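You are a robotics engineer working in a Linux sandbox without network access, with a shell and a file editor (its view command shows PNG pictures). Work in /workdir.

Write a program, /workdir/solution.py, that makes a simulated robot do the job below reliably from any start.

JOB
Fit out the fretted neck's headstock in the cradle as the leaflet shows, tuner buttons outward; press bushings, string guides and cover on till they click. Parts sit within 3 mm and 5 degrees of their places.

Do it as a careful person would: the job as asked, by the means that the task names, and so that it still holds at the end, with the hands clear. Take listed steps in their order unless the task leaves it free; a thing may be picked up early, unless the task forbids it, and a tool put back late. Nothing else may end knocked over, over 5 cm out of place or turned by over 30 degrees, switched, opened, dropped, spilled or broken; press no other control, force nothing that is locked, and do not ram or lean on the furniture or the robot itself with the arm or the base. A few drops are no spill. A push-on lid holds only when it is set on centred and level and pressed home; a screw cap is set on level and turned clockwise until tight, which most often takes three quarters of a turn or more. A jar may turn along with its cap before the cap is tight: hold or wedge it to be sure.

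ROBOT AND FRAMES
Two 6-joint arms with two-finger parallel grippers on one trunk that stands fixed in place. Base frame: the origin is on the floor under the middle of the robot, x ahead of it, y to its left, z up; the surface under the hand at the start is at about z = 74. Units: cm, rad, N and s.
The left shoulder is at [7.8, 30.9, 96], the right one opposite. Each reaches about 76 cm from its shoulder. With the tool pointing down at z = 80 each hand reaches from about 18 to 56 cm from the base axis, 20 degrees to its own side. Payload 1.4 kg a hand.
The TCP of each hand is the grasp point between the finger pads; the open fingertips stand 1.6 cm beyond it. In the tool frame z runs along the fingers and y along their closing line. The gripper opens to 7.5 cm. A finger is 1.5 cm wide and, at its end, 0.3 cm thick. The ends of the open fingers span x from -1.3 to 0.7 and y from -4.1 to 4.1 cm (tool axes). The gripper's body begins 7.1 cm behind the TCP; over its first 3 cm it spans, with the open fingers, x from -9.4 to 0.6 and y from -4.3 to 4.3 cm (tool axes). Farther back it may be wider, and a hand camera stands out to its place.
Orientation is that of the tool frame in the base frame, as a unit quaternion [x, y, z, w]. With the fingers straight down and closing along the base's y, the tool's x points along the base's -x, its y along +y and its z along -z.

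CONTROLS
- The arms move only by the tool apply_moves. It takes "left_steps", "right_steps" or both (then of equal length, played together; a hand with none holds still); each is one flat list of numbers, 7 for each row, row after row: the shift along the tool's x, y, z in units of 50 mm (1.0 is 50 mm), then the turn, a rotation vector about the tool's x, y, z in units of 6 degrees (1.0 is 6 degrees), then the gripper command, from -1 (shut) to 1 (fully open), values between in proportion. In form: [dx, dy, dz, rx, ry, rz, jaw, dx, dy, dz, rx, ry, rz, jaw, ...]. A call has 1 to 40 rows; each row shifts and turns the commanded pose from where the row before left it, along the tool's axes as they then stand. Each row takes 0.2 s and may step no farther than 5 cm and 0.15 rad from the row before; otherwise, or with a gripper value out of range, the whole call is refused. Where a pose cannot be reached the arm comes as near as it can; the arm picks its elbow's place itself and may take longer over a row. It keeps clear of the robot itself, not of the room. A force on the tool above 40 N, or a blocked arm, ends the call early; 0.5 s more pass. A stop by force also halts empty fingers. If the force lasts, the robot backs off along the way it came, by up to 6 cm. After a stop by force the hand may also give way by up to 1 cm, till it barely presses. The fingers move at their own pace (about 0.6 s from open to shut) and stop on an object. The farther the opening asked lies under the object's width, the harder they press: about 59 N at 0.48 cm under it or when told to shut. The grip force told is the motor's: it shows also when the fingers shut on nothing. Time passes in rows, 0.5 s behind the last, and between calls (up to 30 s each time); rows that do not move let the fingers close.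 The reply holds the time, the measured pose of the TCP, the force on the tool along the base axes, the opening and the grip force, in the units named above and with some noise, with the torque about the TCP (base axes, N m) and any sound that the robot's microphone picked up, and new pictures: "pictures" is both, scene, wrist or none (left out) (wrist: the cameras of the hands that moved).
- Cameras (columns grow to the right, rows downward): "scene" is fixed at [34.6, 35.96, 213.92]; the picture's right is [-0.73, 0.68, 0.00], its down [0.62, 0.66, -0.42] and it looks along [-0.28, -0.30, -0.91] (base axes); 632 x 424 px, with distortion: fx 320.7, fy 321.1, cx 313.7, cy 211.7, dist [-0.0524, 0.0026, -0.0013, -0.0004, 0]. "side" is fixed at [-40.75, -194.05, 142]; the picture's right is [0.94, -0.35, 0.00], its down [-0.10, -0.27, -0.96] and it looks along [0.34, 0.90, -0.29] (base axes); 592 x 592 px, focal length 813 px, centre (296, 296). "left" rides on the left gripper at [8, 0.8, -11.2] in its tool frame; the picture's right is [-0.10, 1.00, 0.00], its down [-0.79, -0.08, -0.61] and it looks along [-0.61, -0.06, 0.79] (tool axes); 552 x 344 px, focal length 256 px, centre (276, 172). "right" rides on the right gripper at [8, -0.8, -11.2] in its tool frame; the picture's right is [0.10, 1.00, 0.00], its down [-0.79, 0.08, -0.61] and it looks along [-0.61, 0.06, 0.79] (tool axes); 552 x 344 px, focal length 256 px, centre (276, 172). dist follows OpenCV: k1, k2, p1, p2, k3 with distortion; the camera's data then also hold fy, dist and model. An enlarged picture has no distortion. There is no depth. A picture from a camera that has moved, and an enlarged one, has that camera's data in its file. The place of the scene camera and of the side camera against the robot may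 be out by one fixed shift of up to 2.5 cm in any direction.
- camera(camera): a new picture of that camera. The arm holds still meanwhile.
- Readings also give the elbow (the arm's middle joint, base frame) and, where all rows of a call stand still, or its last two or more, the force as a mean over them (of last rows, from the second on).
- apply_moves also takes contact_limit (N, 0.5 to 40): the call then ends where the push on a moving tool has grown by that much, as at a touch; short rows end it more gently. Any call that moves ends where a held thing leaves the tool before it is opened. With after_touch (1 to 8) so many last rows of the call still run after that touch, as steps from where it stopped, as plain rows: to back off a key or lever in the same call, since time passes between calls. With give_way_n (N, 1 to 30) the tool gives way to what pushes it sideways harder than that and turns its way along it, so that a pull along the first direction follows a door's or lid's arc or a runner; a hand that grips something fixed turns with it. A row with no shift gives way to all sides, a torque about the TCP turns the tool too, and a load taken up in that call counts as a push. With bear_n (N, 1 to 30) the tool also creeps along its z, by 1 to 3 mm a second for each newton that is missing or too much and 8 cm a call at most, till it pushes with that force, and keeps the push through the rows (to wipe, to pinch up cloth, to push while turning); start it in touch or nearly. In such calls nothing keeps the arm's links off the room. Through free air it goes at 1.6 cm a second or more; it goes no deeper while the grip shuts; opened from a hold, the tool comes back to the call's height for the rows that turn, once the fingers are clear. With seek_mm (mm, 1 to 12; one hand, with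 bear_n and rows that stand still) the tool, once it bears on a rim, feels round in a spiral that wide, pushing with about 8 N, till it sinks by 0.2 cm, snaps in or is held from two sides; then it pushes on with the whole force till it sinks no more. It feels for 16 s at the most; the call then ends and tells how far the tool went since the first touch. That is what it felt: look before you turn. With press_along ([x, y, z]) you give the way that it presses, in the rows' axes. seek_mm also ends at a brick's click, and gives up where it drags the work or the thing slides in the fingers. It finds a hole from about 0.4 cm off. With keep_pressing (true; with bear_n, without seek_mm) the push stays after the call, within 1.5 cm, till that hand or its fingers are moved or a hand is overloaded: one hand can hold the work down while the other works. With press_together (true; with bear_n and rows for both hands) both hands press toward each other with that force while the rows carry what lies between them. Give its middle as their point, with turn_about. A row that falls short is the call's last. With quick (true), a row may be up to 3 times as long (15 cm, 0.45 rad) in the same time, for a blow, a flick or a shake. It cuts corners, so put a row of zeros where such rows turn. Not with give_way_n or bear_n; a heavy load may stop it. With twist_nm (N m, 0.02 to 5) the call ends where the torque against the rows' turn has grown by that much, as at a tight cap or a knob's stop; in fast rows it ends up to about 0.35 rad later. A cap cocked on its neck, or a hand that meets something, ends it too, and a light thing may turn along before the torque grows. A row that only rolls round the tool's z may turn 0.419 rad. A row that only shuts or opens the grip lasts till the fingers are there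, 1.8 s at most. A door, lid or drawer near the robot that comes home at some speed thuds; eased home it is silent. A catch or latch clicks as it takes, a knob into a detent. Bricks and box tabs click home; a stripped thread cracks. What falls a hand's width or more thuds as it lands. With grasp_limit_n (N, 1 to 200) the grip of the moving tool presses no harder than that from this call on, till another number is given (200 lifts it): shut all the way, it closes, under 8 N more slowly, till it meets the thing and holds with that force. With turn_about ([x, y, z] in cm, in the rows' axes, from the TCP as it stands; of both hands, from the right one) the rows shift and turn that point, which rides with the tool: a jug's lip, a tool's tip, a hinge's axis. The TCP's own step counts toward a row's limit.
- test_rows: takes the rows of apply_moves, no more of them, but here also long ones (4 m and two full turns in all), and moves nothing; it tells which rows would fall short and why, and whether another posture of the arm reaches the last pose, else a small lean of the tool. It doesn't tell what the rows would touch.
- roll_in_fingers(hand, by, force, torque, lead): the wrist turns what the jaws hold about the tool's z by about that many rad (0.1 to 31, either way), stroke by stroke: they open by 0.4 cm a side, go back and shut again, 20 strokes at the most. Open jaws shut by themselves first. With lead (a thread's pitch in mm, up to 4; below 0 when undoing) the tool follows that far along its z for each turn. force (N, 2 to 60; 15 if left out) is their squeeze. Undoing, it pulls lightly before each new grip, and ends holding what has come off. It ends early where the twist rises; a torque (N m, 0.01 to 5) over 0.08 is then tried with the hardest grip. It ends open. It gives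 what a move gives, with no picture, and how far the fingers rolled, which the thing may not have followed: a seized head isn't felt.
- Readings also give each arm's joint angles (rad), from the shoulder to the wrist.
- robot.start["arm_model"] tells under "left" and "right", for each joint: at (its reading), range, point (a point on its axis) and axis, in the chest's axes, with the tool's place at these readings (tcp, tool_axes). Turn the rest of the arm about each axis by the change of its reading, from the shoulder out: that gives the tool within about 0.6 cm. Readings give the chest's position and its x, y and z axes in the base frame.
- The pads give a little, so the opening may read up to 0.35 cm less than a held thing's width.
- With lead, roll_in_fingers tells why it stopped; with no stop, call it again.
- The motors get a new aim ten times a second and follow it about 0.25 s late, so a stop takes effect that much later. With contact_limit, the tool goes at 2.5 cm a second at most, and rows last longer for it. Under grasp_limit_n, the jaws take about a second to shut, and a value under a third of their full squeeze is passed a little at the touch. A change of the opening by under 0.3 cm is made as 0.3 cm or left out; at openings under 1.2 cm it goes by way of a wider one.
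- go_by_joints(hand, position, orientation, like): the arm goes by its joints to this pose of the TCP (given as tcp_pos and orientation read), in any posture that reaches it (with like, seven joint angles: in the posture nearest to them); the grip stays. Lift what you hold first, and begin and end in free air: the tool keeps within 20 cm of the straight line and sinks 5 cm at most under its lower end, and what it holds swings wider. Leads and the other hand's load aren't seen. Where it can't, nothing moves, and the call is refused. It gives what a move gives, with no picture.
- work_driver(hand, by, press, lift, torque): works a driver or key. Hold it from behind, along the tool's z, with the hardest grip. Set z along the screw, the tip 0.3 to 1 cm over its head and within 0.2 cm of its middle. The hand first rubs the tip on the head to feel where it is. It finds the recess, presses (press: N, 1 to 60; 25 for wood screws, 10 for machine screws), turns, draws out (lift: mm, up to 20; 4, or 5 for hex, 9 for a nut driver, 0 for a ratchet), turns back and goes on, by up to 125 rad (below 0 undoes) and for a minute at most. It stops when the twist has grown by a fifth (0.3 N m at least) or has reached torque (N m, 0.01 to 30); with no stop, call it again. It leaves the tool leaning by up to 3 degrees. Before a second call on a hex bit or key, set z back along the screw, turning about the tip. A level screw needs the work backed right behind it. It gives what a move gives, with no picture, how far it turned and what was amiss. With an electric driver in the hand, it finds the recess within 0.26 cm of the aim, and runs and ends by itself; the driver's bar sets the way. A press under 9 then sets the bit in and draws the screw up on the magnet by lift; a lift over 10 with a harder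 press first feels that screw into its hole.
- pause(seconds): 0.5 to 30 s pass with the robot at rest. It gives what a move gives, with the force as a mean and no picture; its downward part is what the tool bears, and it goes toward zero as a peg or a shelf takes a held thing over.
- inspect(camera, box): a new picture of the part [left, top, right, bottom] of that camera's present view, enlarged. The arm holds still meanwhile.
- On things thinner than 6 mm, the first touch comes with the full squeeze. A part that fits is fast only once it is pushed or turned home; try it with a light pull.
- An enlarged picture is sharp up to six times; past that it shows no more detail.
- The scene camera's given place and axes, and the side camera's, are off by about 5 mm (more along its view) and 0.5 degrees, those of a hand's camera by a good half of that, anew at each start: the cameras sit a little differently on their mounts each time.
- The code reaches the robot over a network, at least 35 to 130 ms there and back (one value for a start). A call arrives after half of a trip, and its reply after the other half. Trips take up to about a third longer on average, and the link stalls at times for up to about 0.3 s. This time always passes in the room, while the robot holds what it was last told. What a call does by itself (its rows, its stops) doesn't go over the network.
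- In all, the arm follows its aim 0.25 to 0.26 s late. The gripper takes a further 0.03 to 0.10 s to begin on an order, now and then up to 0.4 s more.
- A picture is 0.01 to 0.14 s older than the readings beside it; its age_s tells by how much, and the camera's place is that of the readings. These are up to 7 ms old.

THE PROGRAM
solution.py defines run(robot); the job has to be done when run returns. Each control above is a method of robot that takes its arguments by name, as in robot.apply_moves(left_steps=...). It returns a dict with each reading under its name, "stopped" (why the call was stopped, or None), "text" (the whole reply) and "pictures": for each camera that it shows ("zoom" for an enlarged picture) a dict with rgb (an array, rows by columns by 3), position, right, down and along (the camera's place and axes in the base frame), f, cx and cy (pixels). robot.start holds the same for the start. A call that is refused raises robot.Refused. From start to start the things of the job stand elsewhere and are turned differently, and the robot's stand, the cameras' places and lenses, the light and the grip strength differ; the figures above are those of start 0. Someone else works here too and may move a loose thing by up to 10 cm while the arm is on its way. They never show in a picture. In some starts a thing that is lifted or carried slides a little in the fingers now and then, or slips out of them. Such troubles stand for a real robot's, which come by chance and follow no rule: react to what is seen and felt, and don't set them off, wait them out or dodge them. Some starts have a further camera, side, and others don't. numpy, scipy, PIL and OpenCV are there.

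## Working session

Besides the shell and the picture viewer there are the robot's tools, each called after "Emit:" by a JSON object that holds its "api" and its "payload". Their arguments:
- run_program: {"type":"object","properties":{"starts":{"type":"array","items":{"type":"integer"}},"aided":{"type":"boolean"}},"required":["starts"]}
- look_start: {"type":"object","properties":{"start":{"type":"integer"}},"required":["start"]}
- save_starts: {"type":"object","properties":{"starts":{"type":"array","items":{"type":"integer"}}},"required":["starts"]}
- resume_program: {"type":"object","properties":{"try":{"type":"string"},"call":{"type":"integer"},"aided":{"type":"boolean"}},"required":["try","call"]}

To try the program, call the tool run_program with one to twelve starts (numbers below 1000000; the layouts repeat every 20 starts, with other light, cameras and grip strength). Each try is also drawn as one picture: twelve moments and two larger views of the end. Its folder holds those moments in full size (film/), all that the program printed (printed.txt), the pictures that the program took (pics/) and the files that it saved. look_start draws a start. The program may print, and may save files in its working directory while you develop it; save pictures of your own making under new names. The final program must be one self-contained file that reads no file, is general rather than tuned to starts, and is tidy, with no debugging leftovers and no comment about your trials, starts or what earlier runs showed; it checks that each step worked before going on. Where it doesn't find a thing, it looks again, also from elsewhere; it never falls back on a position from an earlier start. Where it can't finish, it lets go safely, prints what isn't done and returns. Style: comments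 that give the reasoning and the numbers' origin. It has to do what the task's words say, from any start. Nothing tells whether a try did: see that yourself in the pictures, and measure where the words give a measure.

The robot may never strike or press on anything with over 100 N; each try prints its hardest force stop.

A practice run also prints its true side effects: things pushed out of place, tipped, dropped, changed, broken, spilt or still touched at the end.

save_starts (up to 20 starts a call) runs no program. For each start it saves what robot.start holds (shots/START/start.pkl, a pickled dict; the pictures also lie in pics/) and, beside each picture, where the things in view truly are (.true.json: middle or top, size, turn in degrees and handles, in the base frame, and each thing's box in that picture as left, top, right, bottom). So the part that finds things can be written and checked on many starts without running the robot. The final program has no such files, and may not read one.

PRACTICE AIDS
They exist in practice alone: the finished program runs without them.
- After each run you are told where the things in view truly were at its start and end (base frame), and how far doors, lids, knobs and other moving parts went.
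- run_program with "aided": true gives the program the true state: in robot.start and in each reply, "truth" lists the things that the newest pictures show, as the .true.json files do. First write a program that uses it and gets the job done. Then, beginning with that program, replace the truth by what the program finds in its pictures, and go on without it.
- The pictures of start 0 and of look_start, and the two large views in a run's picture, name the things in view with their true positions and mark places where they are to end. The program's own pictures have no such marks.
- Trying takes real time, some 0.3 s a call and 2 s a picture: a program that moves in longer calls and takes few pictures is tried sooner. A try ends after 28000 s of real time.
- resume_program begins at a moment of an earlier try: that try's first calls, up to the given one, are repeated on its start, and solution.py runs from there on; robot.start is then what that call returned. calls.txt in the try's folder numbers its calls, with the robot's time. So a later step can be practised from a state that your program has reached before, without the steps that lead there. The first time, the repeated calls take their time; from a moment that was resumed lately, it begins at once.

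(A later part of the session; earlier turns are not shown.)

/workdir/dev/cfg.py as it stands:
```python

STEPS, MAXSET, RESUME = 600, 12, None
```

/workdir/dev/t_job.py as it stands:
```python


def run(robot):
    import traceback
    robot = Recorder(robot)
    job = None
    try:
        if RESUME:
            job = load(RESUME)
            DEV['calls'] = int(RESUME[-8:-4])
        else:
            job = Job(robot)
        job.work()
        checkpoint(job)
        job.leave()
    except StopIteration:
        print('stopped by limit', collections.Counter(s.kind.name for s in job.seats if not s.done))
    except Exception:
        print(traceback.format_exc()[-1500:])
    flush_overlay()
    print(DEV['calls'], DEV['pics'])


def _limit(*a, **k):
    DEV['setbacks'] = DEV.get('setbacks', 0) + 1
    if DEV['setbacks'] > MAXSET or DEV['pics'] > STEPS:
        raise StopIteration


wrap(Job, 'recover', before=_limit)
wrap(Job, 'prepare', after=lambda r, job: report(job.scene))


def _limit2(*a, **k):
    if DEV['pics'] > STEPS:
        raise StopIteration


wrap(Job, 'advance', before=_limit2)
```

Emit:
{"api": "run_program", "payload": {"starts": [2001,2002,2004,2005,2006,2007,2010,2011,2013,2016,2018,2019], "aided": true}}

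```text
start 2001: the program ran to its end; ended at 32 s after 23 calls; force stops 0; side effects: none; picture: runs/027_start2001/film.png
truly, at the start (base frame, cm): fretted neck middle [44.5, -25.0, 75.3], turned -89.0 degrees; machine head middle [39.0, 12.1, 75.9], turned -12.0 degrees; machine head middle [56.6, 35.7, 75.9], turned 48.0 degrees; machine head middle [36.0, -2.6, 75.9], turned -26.0 degrees; machine head middle [65.0, 35.6, 75.9], turned 130.0 degrees; machine head middle [43.5, 24.7, 75.9], turned 116.0 degrees; machine head middle [45.7, 31.4, 75.9], turned 167.0 degrees; slotted bone nut middle [61.3, 23.8, 76.0], turned -144.0 degrees; tuner bushing middle [37.4, 27.5, 74.6], turned -29.0 degrees; tuner bushing middle [40.8, 17.4, 74.6], turned -146.0 degrees; tuner bushing middle [46.4, 37.1, 74.6], turned -39.0 degrees; tuner bushing middle [57.6, 22.4, 76.0], turned -169.0 degrees; tuner bushing middle [34.9, 15.4, 74.6], turned -48.0 degrees; tuner bushing middle [44.5, 16.8, 74.6], turned -145.0 degrees; string guide middle [38.4, 21.2, 74.6], turned 159.0 degrees; string guide middle [35.8, 3.8, 74.6], turned -150.0 degrees
truly, at the end (base frame, cm): fretted neck middle [44.5, -25.0, 75.3], turned -89.0 degrees; machine head middle [39.0, 12.1, 75.9], turned -12.0 degrees; machine head middle [56.6, 35.7, 75.9], turned 48.0 degrees; machine head middle [36.0, -2.6, 75.9], turned -26.0 degrees; machine head middle [65.0, 35.6, 75.9], turned 130.0 degrees; machine head middle [43.5, 24.7, 75.9], turned 116.0 degrees; machine head middle [45.7, 31.4, 75.9], turned 167.0 degrees; slotted bone nut middle [61.3, 23.8, 76.0], turned -144.0 degrees; tuner bushing middle [37.4, 27.5, 74.6], turned -29.0 degrees; tuner bushing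 middle [40.8, 17.4, 74.6], turned -146.0 degrees; tuner bushing middle [46.4, 37.1, 74.6], turned -39.0 degrees; tuner bushing middle [57.6, 22.4, 76.0], turned -169.0 degrees; tuner bushing middle [34.9, 15.4, 74.6], turned -48.0 degrees; tuner bushing middle [44.5, 16.8, 74.6], turned -145.0 degrees; string guide middle [38.4, 21.2, 74.6], turned 159.0 degrees; string guide middle [35.8, 3.8, 74.6], turned -150.0 degrees
Traceback (most recent call last):
  File "solution.py", line 2942, in run
    job.work()
    ~~~~~~~~^^
  File "solution.py", line 2490, in work
    well = self.attempt(self.prepare)
  File "solution.py", line 2473, in attempt
    action(*arguments)
    ~~~~~~^^^^^^^^^^^^
  File "solution.py", line 2799, in outer
    r = inner(self, *a, **k)
  File "solution.py", line 2449, in prepare
    survey.calibrate()
    ~~~~~~~~~~~~~~~~^^
  File "solution.py", line 1784, in calibrate
    seen = {other: scene.measure(view, other, least=0.62) for other in scene.things}
                   ~~~~~~~~~~~~~^^^^^^^^^^^^^^^^^^^^^^^^^
TypeError: measure_hook() got an unexpected keyword argument 'least'

23 7

start 2002: the program ran to its end; ended at 32 s after 23 calls; force stops 0; side effects: none; picture: runs/027_start2002/film.png
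truly, at the start (base frame, cm): fretted neck middle [39.0, -32.3, 75.3], turned -89.0 degrees; machine head middle [55.5, 31.0, 75.9], turned -21.0 degrees; machine head middle [38.3, 26.1, 75.9], turned -65.0 degrees; machine head middle [40.3, 13.4, 75.9], turned -89.0 degrees; machine head middle [45.9, 21.3, 75.9], turned 134.0 degrees; machine head middle [39.5, 17.6, 75.9], turned 77.0 degrees; machine head middle [45.0, 7.5, 75.9], turned 52.0 degrees; slotted bone nut middle [50.5, 31.7, 74.6], turned -154.0 degrees; tuner bushing middle [33.7, 16.4, 74.6], turned -119.0 degrees; tuner bushing middle [65.5, 29.7, 74.6], turned 37.0 degrees; tuner bushing middle [45.2, 12.7, 74.6], turned 90.0 degrees; tuner bushing middle [53.3, 27.0, 74.6], turned 20.0 degrees; string guide middle [60.7, 30.7, 74.6], turned 118.0 degrees; string guide middle [35.2, 21.7, 74.6], turned 147.0 degrees; truss rod cover middle [36.3, 6.6, 74.6], turned 48.0 degrees; neck cradle middle [57.8, -23.0, 76.2], turned -90.0 degrees
truly, at the end (base frame, cm): fretted neck middle [39.0, -32.3, 75.3], turned -89.0 degrees; machine head middle [55.5, 31.0, 75.9], turned -21.0 degrees; machine head middle [38.3, 26.1, 75.9], turned -65.0 degrees; machine head middle [40.3, 13.4, 75.9], turned -89.0 degrees; machine head middle [45.9, 21.3, 75.9], turned 134.0 degrees; machine head middle [39.5, 17.6, 75.9], turned 77.0 degrees; machine head middle [45.0, 7.5, 75.9], turned 52.0 degrees; slotted bone nut middle [50.5, 31.7, 74.6], turned -154.0 degrees; tuner bushing middle [64.9, 14.1, 74.6], turned -173.0 degrees; tuner bushing middle [63.4, 24.6, 76.0], turned -54.0 degrees; tuner bushing middle [65.5, 29.7, 74.6], turned 37.0 degrees; tuner bushing middle [45.2, 12.7, 74.6], turned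 90.0 degrees; tuner bushing middle [53.3, 27.0, 74.6], turned 20.0 degrees; string guide middle [60.7, 30.7, 74.6], turned 118.0 degrees; truss rod cover middle [36.3, 6.6, 74.6], turned 48.0 degrees; neck cradle middle [57.8, -23.0, 76.2], turned -90.0 degrees
Traceback (most recent call last):
  File "solution.py", line 2942, in run
    job.work()
    ~~~~~~~~^^
  File "solution.py", line 2490, in work
    well = self.attempt(self.prepare)
  File "solution.py", line 2473, in attempt
    action(*arguments)
    ~~~~~~^^^^^^^^^^^^
  File "solution.py", line 2799, in outer
    r = inner(self, *a, **k)
  File "solution.py", line 2449, in prepare
    survey.calibrate()
    ~~~~~~~~~~~~~~~~^^
  File "solution.py", line 1784, in calibrate
    seen = {other: scene.measure(view, other, least=0.62) for other in scene.things}
                   ~~~~~~~~~~~~~^^^^^^^^^^^^^^^^^^^^^^^^^
TypeError: measure_hook() got an unexpected keyword argument 'least'

23 7

start 2004: the program ran to its end; ended at 34 s after 23 calls; force stops 0; side effects: none; picture: runs/027_start2004/film.png
truly, at the start (base frame, cm): fretted neck middle [43.0, -30.9, 75.3], turned -89.0 degrees; machine head middle [41.3, 23.2, 75.9], turned -118.0 degrees; machine head middle [41.9, 17.1, 75.9], turned 80.0 degrees; machine head middle [46.9, 24.6, 75.9], turned -15.0 degrees; machine head middle [45.4, 32.0, 75.9], turned 156.0 degrees; machine head middle [43.5, 10.3, 75.9], turned -119.0 degrees; machine head middle [36.6, 12.3, 75.9], turned 98.0 degrees; slotted bone nut middle [37.9, 29.9, 74.6], turned -116.0 degrees; tuner bushing middle [49.8, 29.6, 74.6], turned -167.0 degrees; tuner bushing middle [43.1, 5.6, 74.6], turned 91.0 degrees; tuner bushing middle [58.4, 33.7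, 74.6], turned -63.0 degrees; tuner bushing middle [50.7, 16.3, 74.6], turned 51.0 degrees; string guide middle [54.5, 30.2, 74.6], turned -10.0 degrees; truss rod cover middle [34.5, -2.9, 74.6], turned -145.0 degrees; neck cradle middle [57.8, -23.0, 76.2], turned -90.0 degrees
truly, at the end (base frame, cm): fretted neck middle [43.0, -30.9, 75.3], turned -89.0 degrees; machine head middle [41.3, 23.2, 75.9], turned -118.0 degrees; machine head middle [41.9, 17.1, 75.9], turned 80.0 degrees; machine head middle [46.9, 24.6, 75.9], turned -15.0 degrees; machine head middle [45.4, 32.0, 75.9], turned 156.0 degrees; machine head middle [43.5, 10.3, 75.9], turned -119.0 degrees; machine head middle [36.6, 12.3, 75.9], turned 98.0 degrees; slotted bone nut middle [37.9, 29.9, 74.6], turned -116.0 degrees; tuner bushing middle [49.8, 29.6, 74.6], turned -167.0 degrees; tuner bushing middle [62.0, 30.5, 74.6], turned -73.0 degrees; tuner bushing middle [43.1, 5.6, 74.6], turned 91.0 degrees; tuner bushing middle [58.4, 33.7, 74.6], turned -63.0 degrees; tuner bushing middle [66.3, 17.2, 76.0], turned -115.0 degrees; tuner bushing middle [50.7, 16.3, 74.6], turned 51.0 degrees; string guide middle [54.5, 30.2, 74.6], turned -10.0 degrees; string guide middle [62.1, 14.0, 74.6], turned -19.0 degrees
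Traceback (most recent call last):
  File "solution.py", line 2942, in run
    job.work()
    ~~~~~~~~^^
  File "solution.py", line 2490, in work
    well = self.attempt(self.prepare)
  File "solution.py", line 2473, in attempt
    action(*arguments)
    ~~~~~~^^^^^^^^^^^^
  File "solution.py", line 2799, in outer
    r = inner(self, *a, **k)
  File "solution.py", line 2449, in prepare
    survey.calibrate()
    ~~~~~~~~~~~~~~~~^^
  File "solution.py", line 1784, in calibrate
    seen = {other: scene.measure(view, other, least=0.62) for other in scene.things}
                   ~~~~~~~~~~~~~^^^^^^^^^^^^^^^^^^^^^^^^^
TypeError: measure_hook() got an unexpected keyword argument 'least'

23 7

start 2005: the program ran to its end; ended at 31 s after 23 calls; force stops 0; side effects: none; picture: runs/027_start2005/film.png
truly, at the start (base frame, cm): fretted neck middle [25.8, -31.1, 75.3], turned -89.0 degrees; machine head middle [29.2, 25.6, 75.9], turned 142.0 degrees; machine head middle [20.7, 22.3, 75.9], turned 112.0 degrees; machine head middle [22.0, 30.7, 75.9], turned -176.0 degrees; machine head middle [23.8, 13.4, 75.9], turned -47.0 degrees; machine head middle [36.6, 29.4, 75.9], turned 90.0 degrees; machine head middle [48.1, 32.2, 75.9], turned -149.0 degrees; slotted bone nut middle [47.0, 25.2, 76.0], turned 86.0 degrees; tuner bushing middle [33.4, -5.0, 74.6], turned -178.0 degrees; tuner bushing middle [29.4, 7.6, 74.6], turned -77.0 degrees; tuner bushing middle [43.3, 33.5, 74.6], turned 149.0 degrees; tuner bushing middle [34.6, 20.9, 74.6], turned 32.0 degrees; tuner bushing middle [33.0, 8.8, 74.6], turned -154.0 degrees; tuner bushing middle [25.0, 6.9, 74.6], turned 77.0 degrees; string guide middle [45.0, 14.3, 74.6], turned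 160.0 degrees; string guide middle [29.3, 16.7, 74.6], turned 36.0 degrees
truly, at the end (base frame, cm): fretted neck middle [25.8, -31.1, 75.3], turned -89.0 degrees; machine head middle [29.2, 25.6, 75.9], turned 142.0 degrees; machine head middle [20.7, 22.3, 75.9], turned 112.0 degrees; machine head middle [22.0, 30.7, 75.9], turned -176.0 degrees; machine head middle [23.8, 13.4, 75.9], turned -47.0 degrees; machine head middle [36.6, 29.4, 75.9], turned 90.0 degrees; machine head middle [48.1, 32.2, 75.9], turned -149.0 degrees; slotted bone nut middle [47.0, 25.2, 76.0], turned 86.0 degrees; tuner bushing middle [33.4, -5.0, 74.6], turned -178.0 degrees; tuner bushing middle [29.4, 7.6, 74.6], turned -77.0 degrees; tuner bushing middle [43.3, 33.5, 74.6], turned 149.0 degrees; tuner bushing middle [34.6, 20.9, 74.6], turned 32.0 degrees; tuner bushing middle [33.0, 8.8, 74.6], turned -154.0 degrees; tuner bushing middle [25.0, 6.9, 74.6], turned 77.0 degrees; string guide middle [45.0, 14.3, 74.6], turned 160.0 degrees; string guide middle [29.3, 16.7, 74.6], turned 36.0 degrees
Traceback (most recent call last):
  File "solution.py", line 2942, in run
    job.work()
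    ~~~~~~~~^^
  File "solution.py", line 2490, in work
    well = self.attempt(self.prepare)
  File "solution.py", line 2473, in attempt
    action(*arguments)
    ~~~~~~^^^^^^^^^^^^
  File "solution.py", line 2799, in outer
    r = inner(self, *a, **k)
  File "solution.py", line 2449, in prepare
    survey.calibrate()
    ~~~~~~~~~~~~~~~~^^
  File "solution.py", line 1784, in calibrate
    seen = {other: scene.measure(view, other, least=0.62) for other in scene.things}
                   ~~~~~~~~~~~~~^^^^^^^^^^^^^^^^^^^^^^^^^
TypeError: measure_hook() got an unexpected keyword argument 'least'

23 7

start 2006: the program ran to its end; ended at 30 s after 23 calls; force stops 0; side effects: none; picture: runs/027_start2006/film.png
truly, at the start (base frame, cm): fretted neck middle [31.9, -40.8, 75.3], turned -85.0 degrees; machine head middle [33.1, 18.3, 75.9], turned -153.0 degrees; machine head middle [26.6, 12.2, 75.9], turned 179.0 degrees; machine head middle [27.1, 6.4, 75.9], turned -69.0 degrees; machine head middle [32.8, -0.2, 75.9], turned 69.0 degrees; machine head middle [43.7, 24.8, 75.9], turned -84.0 degrees; machine head middle [34.5, 6.8, 75.9], turned -87.0 degrees; slotted bone nut middle [40.1, 15.3, 76.0], turned -136.0 degrees; tuner bushing middle [51.8, 27.9, 74.6], turned 131.0 degrees; tuner bushing middle [24.9, 25.8, 74.6], turned 115.0 degrees; tuner bushing middle [43.3, 28.6, 74.6], turned -76.0 degrees; tuner bushing middle [46.1, 10.4, 76.0], turned 46.0 degrees; tuner bushing middle [26.5, 21.1, 74.6], turned 33.0 degrees; tuner bushing middle [55.6, 23.4, 74.6], turned 35.0 degrees; string guide middle [50.2, 22.8, 74.6], turned -167.0 degrees; string guide middle [38.7, 22.9, 74.6], turned -172.0 degrees
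truly, at the end (base frame, cm): fretted neck middle [31.9, -40.8, 75.3], turned -85.0 degrees; machine head middle [33.1, 18.3, 75.9], turned -153.0 degrees; machine head middle [26.6, 12.2, 75.9], turned 179.0 degrees; machine head middle [27.1, 6.4, 75.9], turned -69.0 degrees; machine head middle [32.8, -0.2, 75.9], turned 69.0 degrees; machine head middle [43.7, 24.8, 75.9], turned -84.0 degrees; machine head middle [34.5, 6.8, 75.9], turned -87.0 degrees; slotted bone nut middle [40.1, 15.3, 76.0], turned -136.0 degrees; tuner bushing middle [51.8, 27.9, 74.6], turned 131.0 degrees; tuner bushing middle [24.9, 25.8, 74.6], turned 115.0 degrees; tuner bushing middle [43.3, 28.6, 74.6], turned -76.0 degrees; tuner bushing middle [46.1, 10.4, 76.0], turned 46.0 degrees; tuner bushing middle [26.5, 21.1, 74.6], turned 33.0 degrees; tuner bushing middle [55.6, 23.4, 74.6], turned 35.0 degrees; string guide middle [50.2, 22.8, 74.6], turned -167.0 degrees; string guide middle [38.7, 22.9, 74.6], turned -172.0 degrees
Traceback (most recent call last):
  File "solution.py", line 2942, in run
    job.work()
    ~~~~~~~~^^
  File "solution.py", line 2490, in work
    well = self.attempt(self.prepare)
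  File "solution.py", line 2473, in attempt
    action(*arguments)
    ~~~~~~^^^^^^^^^^^^
  File "solution.py", line 2799, in outer
    r = inner(self, *a, **k)
  File "solution.py", line 2449, in prepare
    survey.calibrate()
    ~~~~~~~~~~~~~~~~^^
  File "solution.py", line 1784, in calibrate
    seen = {other: scene.measure(view, other, least=0.62) for other in scene.things}
                   ~~~~~~~~~~~~~^^^^^^^^^^^^^^^^^^^^^^^^^
TypeError: measure_hook() got an unexpected keyword argument 'least'

23 7

start 2007: the program ran to its end; ended at 31 s after 23 calls; force stops 0; side effects: none; picture: runs/027_start2007/film.png
truly, at the start (base frame, cm): fretted neck middle [27.8, -42.4, 75.3], turned -94.0 degrees; machine head middle [26.7, 11.5, 75.9], turned 160.0 degrees; machine head middle [29.7, 4.4, 75.9], turned 80.0 degrees; machine head middle [25.9, 18.3, 75.9], turned -86.0 degrees; machine head middle [21.7, 3.6, 75.9], turned 89.0 degrees; machine head middle [46.3, 21.2, 75.9], turned -85.0 degrees; machine head middle [32.5, 9.4, 75.9], turned 87.0 degrees; slotted bone nut middle [49.4, 7.2, 76.0], turned -124.0 degrees; tuner bushing middle [25.1, -5.1, 74.6], turned -4.0 degrees; tuner bushing middle [33.3, 14.0, 74.6], turned -77.0 degrees; tuner bushing middle [30.7, -6.8, 74.6], turned -177.0 degrees; tuner bushing middle [35.2, 23.7, 74.6], turned 71.0 degrees; tuner bushing middle [29.8, -2.5, 74.6], turned 172.0 degrees; string guide middle [40.5, 21.9, 74.6], turned 17.0 degrees; string guide middle [45.6, 3.8, 74.6], turned 162.0 degrees; truss rod cover middle [42.9, 12.8, 76.1], turned 77.0 degrees
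truly, at the end (base frame, cm): fretted neck middle [27.8, -42.4, 75.3], turned -94.0 degrees; machine head middle [26.7, 11.5, 75.9], turned 160.0 degrees; machine head middle [29.7, 4.4, 75.9], turned 80.0 degrees; machine head middle [25.9, 18.3, 75.9], turned -86.0 degrees; machine head middle [21.7, 3.6, 75.9], turned 89.0 degrees; machine head middle [46.3, 21.2, 75.9], turned -85.0 degrees; machine head middle [32.5, 9.4, 75.9], turned 87.0 degrees; slotted bone nut middle [49.4, 7.2, 76.0], turned -124.0 degrees; tuner bushing middle [25.1, -5.1, 74.6], turned -4.0 degrees; tuner bushing middle [33.3, 14.0, 74.6], turned -77.0 degrees; tuner bushing middle [30.7, -6.8, 74.6], turned -177.0 degrees; tuner bushing middle [35.2, 23.7, 74.6], turned 71.0 degrees; tuner bushing middle [29.8, -2.5, 74.6], turned 172.0 degrees; string guide middle [40.5, 21.9, 74.6], turned 17.0 degrees; string guide middle [45.6, 3.8, 74.6], turned 162.0 degrees; truss rod cover middle [42.9, 12.8, 76.1], turned 77.0 degrees
Traceback (most recent call last):
  File "solution.py", line 2942, in run
    job.work()
    ~~~~~~~~^^
  File "solution.py", line 2490, in work
    well = self.attempt(self.prepare)
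  File "solution.py", line 2473, in attempt
    action(*arguments)
    ~~~~~~^^^^^^^^^^^^
  File "solution.py", line 2799, in outer
    r = inner(self, *a, **k)
  File "solution.py", line 2449, in prepare
    survey.calibrate()
    ~~~~~~~~~~~~~~~~^^
  File "solution.py", line 1784, in calibrate
    seen = {other: scene.measure(view, other, least=0.62) for other in scene.things}
                   ~~~~~~~~~~~~~^^^^^^^^^^^^^^^^^^^^^^^^^
TypeError: measure_hook() got an unexpected keyword argument 'least'

23 7

start 2010: the program ran to its end; ended at 32 s after 23 calls; force stops 0; side effects: none; picture: runs/027_start2010/film.png
truly, at the start (base frame, cm): fretted neck middle [36.1, -29.5, 75.2], turned -90.0 degrees; machine head middle [40.7, 10.9, 75.9], turned -50.0 degrees; machine head middle [32.1, 22.0, 75.9], turned -77.0 degrees; machine head middle [33.7, 14.0, 75.9], turned 27.0 degrees; machine head middle [41.8, 22.5, 75.9], turned 5.0 degrees; machine head middle [30.9, 31.3, 75.9], turned 0.0 degrees; machine head middle [46.5, 31.3, 75.9], turned 31.0 degrees; slotted bone nut middle [42.4, 3.2, 74.6], turned -174.0 degrees; tuner bushing middle [37.3, 21.0, 74.6], turned 174.0 degrees; tuner bushing middle [55.0, 29.6, 74.6], turned 162.0 degrees; tuner bushing middle [35.4, 28.3, 74.6], turned -24.0 degrees; tuner bushing middle [51.4, 31.2, 74.6], turned -33.0 degrees; tuner bushing middle [57.9, 33.9, 74.6], turned 33.0 degrees; tuner bushing middle [32.4, 7.1, 74.6], turned 55.0 degrees; string guide middle [34.2, 33.9, 74.6], turned -113.0 degrees; string guide middle [28.7, 2.1, 74.6], turned -57.0 degrees
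truly, at the end (base frame, cm): fretted neck middle [36.1, -29.5, 75.2], turned -90.0 degrees; machine head middle [40.7, 10.9, 75.9], turned -50.0 degrees; machine head middle [32.1, 22.0, 75.9], turned -77.0 degrees; machine head middle [33.7, 14.0, 75.9], turned 27.0 degrees; machine head middle [41.8, 22.5, 75.9], turned 5.0 degrees; machine head middle [30.9, 31.3, 75.9], turned 0.0 degrees; machine head middle [46.5, 31.3, 75.9], turned 31.0 degrees; slotted bone nut middle [42.4, 3.2, 74.6], turned -174.0 degrees; tuner bushing middle [37.3, 21.0, 74.6], turned 174.0 degrees; tuner bushing middle [55.0, 29.6, 74.6], turned 162.0 degrees; tuner bushing middle [35.4, 28.3, 74.6], turned -24.0 degrees; tuner bushing middle [51.4, 31.2, 74.6], turned -33.0 degrees; tuner bushing middle [57.9, 33.9, 74.6], turned 33.0 degrees; tuner bushing middle [32.4, 7.1, 74.6], turned 55.0 degrees; string guide middle [34.2, 33.9, 74.6], turned -113.0 degrees; string guide middle [28.7, 2.1, 74.6], turned -57.0 degrees
Traceback (most recent call last):
  File "solution.py", line 2942, in run
    job.work()
    ~~~~~~~~^^
  File "solution.py", line 2490, in work
    well = self.attempt(self.prepare)
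  File "solution.py", line 2473, in attempt
    action(*arguments)
    ~~~~~~^^^^^^^^^^^^
  File "solution.py", line 2799, in outer
    r = inner(self, *a, **k)
  File "solution.py", line 2449, in prepare
    survey.calibrate()
    ~~~~~~~~~~~~~~~~^^
  File "solution.py", line 1784, in calibrate
    seen = {other: scene.measure(view, other, least=0.62) for other in scene.things}
                   ~~~~~~~~~~~~~^^^^^^^^^^^^^^^^^^^^^^^^^
TypeError: measure_hook() got an unexpected keyword argument 'least'

23 7

start 2011: the program ran to its end; ended at 32 s after 23 calls; force stops 0; side effects: none; picture: runs/027_start2011/film.png
truly, at the start (base frame, cm): fretted neck middle [25.1, -30.9, 75.3], turned -87.0 degrees; machine head middle [23.9, 23.2, 75.9], turned 11.0 degrees; machine head middle [21.8, 5.1, 75.9], turned -112.0 degrees; machine head middle [29.9, 18.3, 75.9], turned -103.0 degrees; machine head middle [28.8, 30.2, 75.9], turned 167.0 degrees; machine head middle [30.6, 24.7, 75.9], turned -73.0 degrees; machine head middle [30.3, 13.3, 75.9], turned -93.0 degrees; slotted bone nut middle [40.6, 30.7, 74.6], turned -108.0 degrees; tuner bushing middle [37.5, 20.6, 76.0], turned -45.0 degrees; tuner bushing middle [45.6, 14.3, 74.6], turned -153.0 degrees; tuner bushing middle [50.4, 29.6, 74.6], turned 175.0 degrees; tuner bushing middle [36.0, 30.8, 74.6], turned 30.0 degrees; tuner bushing middle [29.2, 3.8, 74.6], turned -12.0 degrees; tuner bushing middle [45.9, 28.2, 74.6], turned 102.0 degrees; truss rod cover middle [20.2, 13.2, 74.6], turned 95.0 degrees; neck cradle middle [42.8, -23.0, 76.2], turned -90.0 degrees
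truly, at the end (base frame, cm): fretted neck middle [25.1, -30.9, 75.3], turned -87.0 degrees; machine head middle [23.9, 23.2, 75.9], turned 11.0 degrees; machine head middle [21.8, 5.1, 75.9], turned -112.0 degrees; machine head middle [29.9, 18.3, 75.9], turned -103.0 degrees; machine head middle [28.8, 30.2, 75.9], turned 167.0 degrees; machine head middle [30.6, 24.7, 75.9], turned -73.0 degrees; machine head middle [30.3, 13.3, 75.9], turned -93.0 degrees; slotted bone nut middle [40.6, 30.7, 74.6], turned -108.0 degrees; tuner bushing middle [37.5, 20.6, 76.0], turned -45.0 degrees; tuner bushing middle [45.6, 14.3, 74.6], turned -153.0 degrees; tuner bushing middle [50.4, 29.6, 74.6], turned 175.0 degrees; tuner bushing middle [36.0, 30.8, 74.6], turned 30.0 degrees; tuner bushing middle [29.2, 3.8, 74.6], turned -12.0 degrees; tuner bushing middle [45.9, 28.2, 74.6], turned 102.0 degrees; string guide middle [22.7, 29.1, 74.6], turned 38.0 degrees; truss rod cover middle [20.2, 13.2, 74.6], turned 95.0 degrees
Traceback (most recent call last):
  File "solution.py", line 2942, in run
    job.work()
    ~~~~~~~~^^
  File "solution.py", line 2490, in work
    well = self.attempt(self.prepare)
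  File "solution.py", line 2473, in attempt
    action(*arguments)
    ~~~~~~^^^^^^^^^^^^
  File "solution.py", line 2799, in outer
    r = inner(self, *a, **k)
  File "solution.py", line 2449, in prepare
    survey.calibrate()
    ~~~~~~~~~~~~~~~~^^
  File "solution.py", line 1784, in calibrate
    seen = {other: scene.measure(view, other, least=0.62) for other in scene.things}
                   ~~~~~~~~~~~~~^^^^^^^^^^^^^^^^^^^^^^^^^
TypeError: measure_hook() got an unexpected keyword argument 'least'

23 7

start 2013: the program ran to its end; ended at 33 s after 23 calls; force stops 0; side effects: none; picture: runs/027_start2013/film.png
truly, at the start (base frame, cm): fretted neck middle [44.3, -30.0, 75.3], turned -88.0 degrees; machine head middle [62.9, 34.7, 75.9], turned -166.0 degrees; machine head middle [34.7, 24.7, 75.9], turned -76.0 degrees; machine head middle [34.6, 35.2, 75.9], turned -71.0 degrees; machine head middle [46.9, 31.6, 75.9], turned 173.0 degrees; machine head middle [46.1, 24.8, 75.9], turned 132.0 degrees; machine head middle [40.4, 20.1, 75.9], turned -3.0 degrees; slotted bone nut middle [55.5, 35.6, 74.6], turned 16.0 degrees; tuner bushing middle [44.9, 16.6, 74.6], turned -75.0 degrees; tuner bushing middle [36.1, 14.9, 74.6], turned 50.0 degrees; tuner bushing middle [41.9, 33.8, 74.6], turned -105.0 degrees; tuner bushing middle [35.4, 8.3, 74.6], turned 20.0 degrees; tuner bushing middle [41.2, 15.1, 74.6], turned 92.0 degrees; tuner bushing middle [41.9, 8.5, 74.6], turned -51.0 degrees; string guide middle [47.9, 38.4, 74.6], turned -77.0 degrees; string guide middle [40.4, 26.9, 74.6], turned 99.0 degrees
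truly, at the end (base frame, cm): fretted neck middle [44.3, -30.0, 75.3], turned -88.0 degrees; machine head middle [62.9, 34.7, 75.9], turned -166.0 degrees; machine head middle [34.7, 24.7, 75.9], turned -76.0 degrees; machine head middle [46.9, 31.6, 75.9], turned 173.0 degrees; machine head middle [46.1, 24.8, 75.9], turned 132.0 degrees; machine head middle [40.4, 20.1, 75.9], turned -3.0 degrees; slotted bone nut middle [55.5, 35.6, 74.6], turned 16.0 degrees; tuner bushing middle [44.9, 16.6, 74.6], turned -75.0 degrees; tuner bushing middle [36.1, 14.9, 74.6], turned 50.0 degrees; tuner bushing middle [41.9, 33.8, 74.6], turned -105.0 degrees; tuner bushing middle [35.4, 8.3, 74.6], turned 20.0 degrees; tuner bushing middle [41.2, 15.1, 74.6], turned 92.0 degrees; tuner bushing middle [41.9, 8.5, 74.6], turned -51.0 degrees; string guide middle [40.4, 26.9, 74.6], turned 99.0 degrees; truss rod cover middle [56.8, 22.3, 76.0], turned -31.0 degrees; neck cradle middle [57.8, -18.0, 76.2], turned -90.0 degrees
Traceback (most recent call last):
  File "solution.py", line 2942, in run
    job.work()
    ~~~~~~~~^^
  File "solution.py", line 2490, in work
    well = self.attempt(self.prepare)
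  File "solution.py", line 2473, in attempt
    action(*arguments)
    ~~~~~~^^^^^^^^^^^^
  File "solution.py", line 2799, in outer
    r = inner(self, *a, **k)
  File "solution.py", line 2449, in prepare
    survey.calibrate()
    ~~~~~~~~~~~~~~~~^^
  File "solution.py", line 1784, in calibrate
    seen = {other: scene.measure(view, other, least=0.62) for other in scene.things}
                   ~~~~~~~~~~~~~^^^^^^^^^^^^^^^^^^^^^^^^^
TypeError: measure_hook() got an unexpected keyword argument 'least'

23 7

start 2016: the program ran to its end; ended at 34 s after 23 calls; force stops 0; side effects: none; picture: runs/027_start2016/film.png
truly, at the start (base frame, cm): fretted neck middle [43.3, -26.2, 75.3], turned -94.0 degrees; machine head middle [47.6, 29.1, 75.9], turned -45.0 degrees; machine head middle [50.4, 38.5, 75.9], turned -95.0 degrees; machine head middle [41.3, 16.1, 75.9], turned -73.0 degrees; machine head middle [61.6, 37.5, 75.9], turned -44.0 degrees; machine head middle [41.1, 29.9, 75.9], turned -7.0 degrees; machine head middle [46.6, 22.1, 75.9], turned 121.0 degrees; slotted bone nut middle [38.0, 10.4, 74.6], turned -145.0 degrees; tuner bushing middle [51.9, 22.8, 76.0], turned 145.0 degrees; tuner bushing middle [33.8, 35.6, 74.6], turned 148.0 degrees; tuner bushing middle [36.7, 20.5, 74.6], turned -66.0 degrees; tuner bushing middle [41.7, 24.0, 74.6], turned -73.0 degrees; tuner bushing middle [40.8, 36.4, 74.6], turned 73.0 degrees; string guide middle [48.8, 34.8, 74.6], turned -153.0 degrees; truss rod cover middle [56.7, 21.9, 76.0], turned 14.0 degrees; neck cradle middle [57.8, -18.0, 76.2], turned -90.0 degrees
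truly, at the end (base frame, cm): fretted neck middle [43.3, -26.2, 75.3], turned -94.0 degrees; machine head middle [47.6, 29.1, 75.9], turned -45.0 degrees; machine head middle [50.4, 38.5, 75.9], turned -95.0 degrees; machine head middle [41.3, 16.1, 75.9], turned -73.0 degrees; machine head middle [61.6, 37.5, 75.9], turned -44.0 degrees; machine head middle [41.1, 29.9, 75.9], turned -7.0 degrees; machine head middle [46.6, 22.1, 75.9], turned 121.0 degrees; slotted bone nut middle [38.0, 10.4, 74.6], turned -145.0 degrees; tuner bushing middle [51.9, 22.8, 76.0], turned 145.0 degrees; tuner bushing middle [61.7, 29.2, 76.0], turned 105.0 degrees; tuner bushing middle [41.7, 24.0, 74.6], turned -73.0 degrees; tuner bushing middle [40.8, 36.4, 74.6], turned 73.0 degrees; string guide middle [48.8, 34.8, 74.6], turned -153.0 degrees; string guide middle [59.7, 18.5, 74.6], turned 5.0 degrees; truss rod cover middle [56.7, 21.9, 76.0], turned 14.0 degrees; neck cradle middle [57.8, -18.0, 76.2], turned -90.0 degrees
Traceback (most recent call last):
  File "solution.py", line 2942, in run
    job.work()
    ~~~~~~~~^^
  File "solution.py", line 2490, in work
    well = self.attempt(self.prepare)
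  File "solution.py", line 2473, in attempt
    action(*arguments)
    ~~~~~~^^^^^^^^^^^^
  File "solution.py", line 2799, in outer
    r = inner(self, *a, **k)
  File "solution.py", line 2449, in prepare
    survey.calibrate()
    ~~~~~~~~~~~~~~~~^^
  File "solution.py", line 1784, in calibrate
    seen = {other: scene.measure(view, other, least=0.62) for other in scene.things}
                   ~~~~~~~~~~~~~^^^^^^^^^^^^^^^^^^^^^^^^^
TypeError: measure_hook() got an unexpected keyword argument 'least'

23 7

start 2018: the program ran to its end; ended at 33 s after 23 calls; force stops 0; side effects: none; picture: runs/027_start2018/film.png
truly, at the start (base frame, cm): fretted neck middle [40.0, -31.3, 75.3], turned -89.0 degrees; machine head middle [33.3, 14.2, 75.9], turned -126.0 degrees; machine head middle [33.1, 30.5, 75.9], turned -35.0 degrees; machine head middle [35.9, 5.0, 75.9], turned -162.0 degrees; machine head middle [56.9, 30.6, 75.9], turned -18.0 degrees; machine head middle [32.2, -13.2, 75.9], turned -178.0 degrees; machine head middle [41.9, 12.6, 75.9], turned 125.0 degrees; slotted bone nut middle [38.7, 26.5, 74.6], turned 180.0 degrees; tuner bushing middle [31.1, 24.2, 74.6], turned 121.0 degrees; tuner bushing middle [33.0, 0.1, 74.6], turned -74.0 degrees; tuner bushing middle [55.8, 15.0, 74.7], turned -160.0 degrees; tuner bushing middle [28.7, 20.5, 74.6], turned 150.0 degrees; tuner bushing middle [46.5, 30.9, 74.6], turned -2.0 degrees; tuner bushing middle [42.9, 5.2, 74.6], turned 59.0 degrees; string guide middle [41.2, 17.8, 74.6], turned 2.0 degrees; string guide middle [36.9, 20.8, 74.6], turned 96.0 degrees
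truly, at the end (base frame, cm): fretted neck middle [40.0, -31.3, 75.3], turned -89.0 degrees; machine head middle [33.3, 14.2, 75.9], turned -126.0 degrees; machine head middle [33.1, 30.5, 75.9], turned -35.0 degrees; machine head middle [35.9, 5.0, 75.9], turned -162.0 degrees; machine head middle [56.9, 30.6, 75.9], turned -18.0 degrees; machine head middle [32.2, -13.2, 75.9], turned -178.0 degrees; machine head middle [41.9, 12.6, 75.9], turned 125.0 degrees; slotted bone nut middle [38.7, 26.5, 74.6], turned 180.0 degrees; tuner bushing middle [33.0, 0.1, 74.6], turned -74.0 degrees; tuner bushing middle [55.8, 15.0, 74.7], turned -160.0 degrees; tuner bushing middle [46.5, 30.9, 74.6], turned -2.0 degrees; tuner bushing middle [42.9, 5.2, 74.6], turned 59.0 degrees; string guide middle [41.2, 17.8, 74.6], turned 2.0 degrees; string guide middle [36.9, 20.8, 74.6], turned 96.0 degrees; truss rod cover middle [54.2, 22.9, 76.0], turned -147.0 degrees; leaflet middle [70.9, 9.5, 88.3], turned -90.0 degrees
Traceback (most recent call last):
  File "solution.py", line 2942, in run
    job.work()
    ~~~~~~~~^^
  File "solution.py", line 2490, in work
    well = self.attempt(self.prepare)
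  File "solution.py", line 2473, in attempt
    action(*arguments)
    ~~~~~~^^^^^^^^^^^^
  File "solution.py", line 2799, in outer
    r = inner(self, *a, **k)
  File "solution.py", line 2449, in prepare
    survey.calibrate()
    ~~~~~~~~~~~~~~~~^^
  File "solution.py", line 1784, in calibrate
    seen = {other: scene.measure(view, other, least=0.62) for other in scene.things}
                   ~~~~~~~~~~~~~^^^^^^^^^^^^^^^^^^^^^^^^^
TypeError: measure_hook() got an unexpected keyword argument 'least'

23 7

start 2019: the program ran to its end; ended at 32 s after 23 calls; force stops 0; side effects: none; picture: runs/027_start2019/film.png
truly, at the start (base frame, cm): fretted neck middle [43.6, -36.4, 75.3], turned -91.0 degrees; machine head middle [38.2, 17.5, 75.9], turned -157.0 degrees; machine head middle [64.5, 33.2, 75.9], turned -113.0 degrees; machine head middle [41.3, 28.6, 75.9], turned 111.0 degrees; machine head middle [50.9, 31.3, 75.9], turned 94.0 degrees; machine head middle [35.3, 2.1, 75.9], turned 49.0 degrees; machine head middle [57.5, 29.9, 75.9], turned -9.0 degrees; slotted bone nut middle [64.7, 22.8, 76.0], turned 0.0 degrees; tuner bushing middle [65.8, 17.2, 76.0], turned 110.0 degrees; tuner bushing middle [46.5, 9.8, 74.6], turned 47.0 degrees; tuner bushing middle [35.7, 29.5, 74.6], turned 156.0 degrees; tuner bushing middle [47.0, 20.6, 74.6], turned 132.0 degrees; tuner bushing middle [39.6, 23.3, 74.6], turned -37.0 degrees; string guide middle [34.0, -3.4, 74.6], turned -100.0 degrees; string guide middle [41.0, 8.2, 74.6], turned -174.0 degrees; truss rod cover middle [63.7, 28.5, 74.6], turned -31.0 degrees
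truly, at the end (base frame, cm): fretted neck middle [43.6, -36.4, 75.3], turned -91.0 degrees; machine head middle [38.2, 17.5, 75.9], turned -157.0 degrees; machine head middle [64.5, 33.2, 75.9], turned -113.0 degrees; machine head middle [41.3, 28.6, 75.9], turned 111.0 degrees; machine head middle [50.9, 31.3, 75.9], turned 94.0 degrees; machine head middle [35.3, 2.1, 75.9], turned 49.0 degrees; machine head middle [57.5, 29.9, 75.9], turned -9.0 degrees; slotted bone nut middle [64.7, 22.8, 76.0], turned 0.0 degrees; tuner bushing middle [65.8, 17.2, 76.0], turned 110.0 degrees; tuner bushing middle [46.5, 9.8, 74.6], turned 47.0 degrees; tuner bushing middle [47.0, 20.6, 74.6], turned 132.0 degrees; tuner bushing middle [39.6, 23.3, 74.6], turned -37.0 degrees; tuner bushing middle [59.2, 17.7, 76.0], turned 141.0 degrees; string guide middle [34.0, -3.4, 74.6], turned -100.0 degrees; string guide middle [41.0, 8.2, 74.6], turned -174.0 degrees; truss rod cover middle [63.7, 28.5, 74.6], turned -31.0 degrees
Traceback (most recent call last):
  File "solution.py", line 2942, in run
    job.work()
    ~~~~~~~~^^
  File "solution.py", line 2490, in work
    well = self.attempt(self.prepare)
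  File "solution.py", line 2473, in attempt
    action(*arguments)
    ~~~~~~^^^^^^^^^^^^
  File "solution.py", line 2799, in outer
    r = inner(self, *a, **k)
  File "solution.py", line 2449, in prepare
    survey.calibrate()
    ~~~~~~~~~~~~~~~~^^
  File "solution.py", line 1784, in calibrate
    seen = {other: scene.measure(view, other, least=0.62) for other in scene.things}
                   ~~~~~~~~~~~~~^^^^^^^^^^^^^^^^^^^^^^^^^
TypeError: measure_hook() got an unexpected keyword argument 'least'

23 7
```

```bash
cd /workdir && grep -n "measure_hook" -A8 dev/hooks2.py && cat mk.sh build.sh
```

```text
52:def measure_hook(self, view, thing):
53-    r = _measure(self, view, thing)
54-    if r is False:
55-        f = self.fit(view, thing)
56-        note(view, 'FAILED %s s%.2f n%d z%.1f' % (thing.kind.name, f.support, f.count, f.surprise))
57-        if view is DEV['view'] and DEV['img'] is not None:
58-            draw(DEV['img'], view, f.shape, f.T, f.screens, (255, 0, 0), 5)
59-        if thing.holder:
60-            log('      failed', thing.kind.name, view.arm.side, 's%.2f n%d z%.1f' % (f.support, f.count, f.surprise))
--
64:Scene.measure = measure_hook
65-wrap(Hands, 'watch', after=lambda r, s, w, *a, **k: log('  watch from', s.scene.other(w).camera[:3, 3].round(1), 'worker eye', w.camera[:3, 3].round(1), tool_text(w.tool)))
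66-wrap(Hands, 'let_go', before=lambda s, arm, base=None: log('  let go'))
67-wrap(Hands, 'press', before=lambda s, seat, f: log('PRESS', seat.kind.name), after=lambda r, s, seat, f: log('  pressed', r.side, seat.clicked))
68-wrap(Hands, 'insert', before=lambda s, arm, seat, goal: log('INSERT', seat.kind.name, seat.T[:3, 3].round(1)))
69-wrap(Job, 'check', after=lambda r, s, seat: log('CHECK', seat.kind.name, 'done' if seat.done else 'not yet'))
70-wrap(Hands, 'follow_slide', before=lambda s, part, views: DEV.update(T=part.T), after=lambda r, s, part, views: part.T is not DEV['T'] and log('  SLIDE', (untwist(part.T @ inv(DEV['T'])) * [1, 1, 1, 57, 57, 57]).round(2), 'support %.2f' % s.scene.support(views, part)))
71-wrap(Arm, 'rejoin', before=lambda s: log('    rejoin', s.side, 'centre', (s.centre * 1000).round(), 'lag', ((s.aim - s.q) * 1000).round()), after=lambda r, s: s.lost and log('    REFUSED rejoin'))
72-wrap(Job, 'recover', before=lambda s, kind: log('RECOVER', s.doubts))
#!/bin/bash
# mk.sh STEPS MAXSETBACKS [checkpoint]: development build
cd /workdir; R=None; [ -n "$3" ] && R="'/workdir/$3'"
echo -e "\nSTEPS, MAXSET, RESUME = $1, $2, $R" > dev/cfg.py
./build.sh dev/cfg.py dev/hooks.py dev/hooks2.py dev/t_job.py
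#!/bin/bash
# build.sh [extra files]: concatenates src/*.py (+ extras) into solution.py
cd /workdir && cat src/[0-9]*.py "$@" > solution.py && python3 dev/lint.py solution.py && python3 -c "import solution" && cp solution.py dev/sol.py && echo built
```

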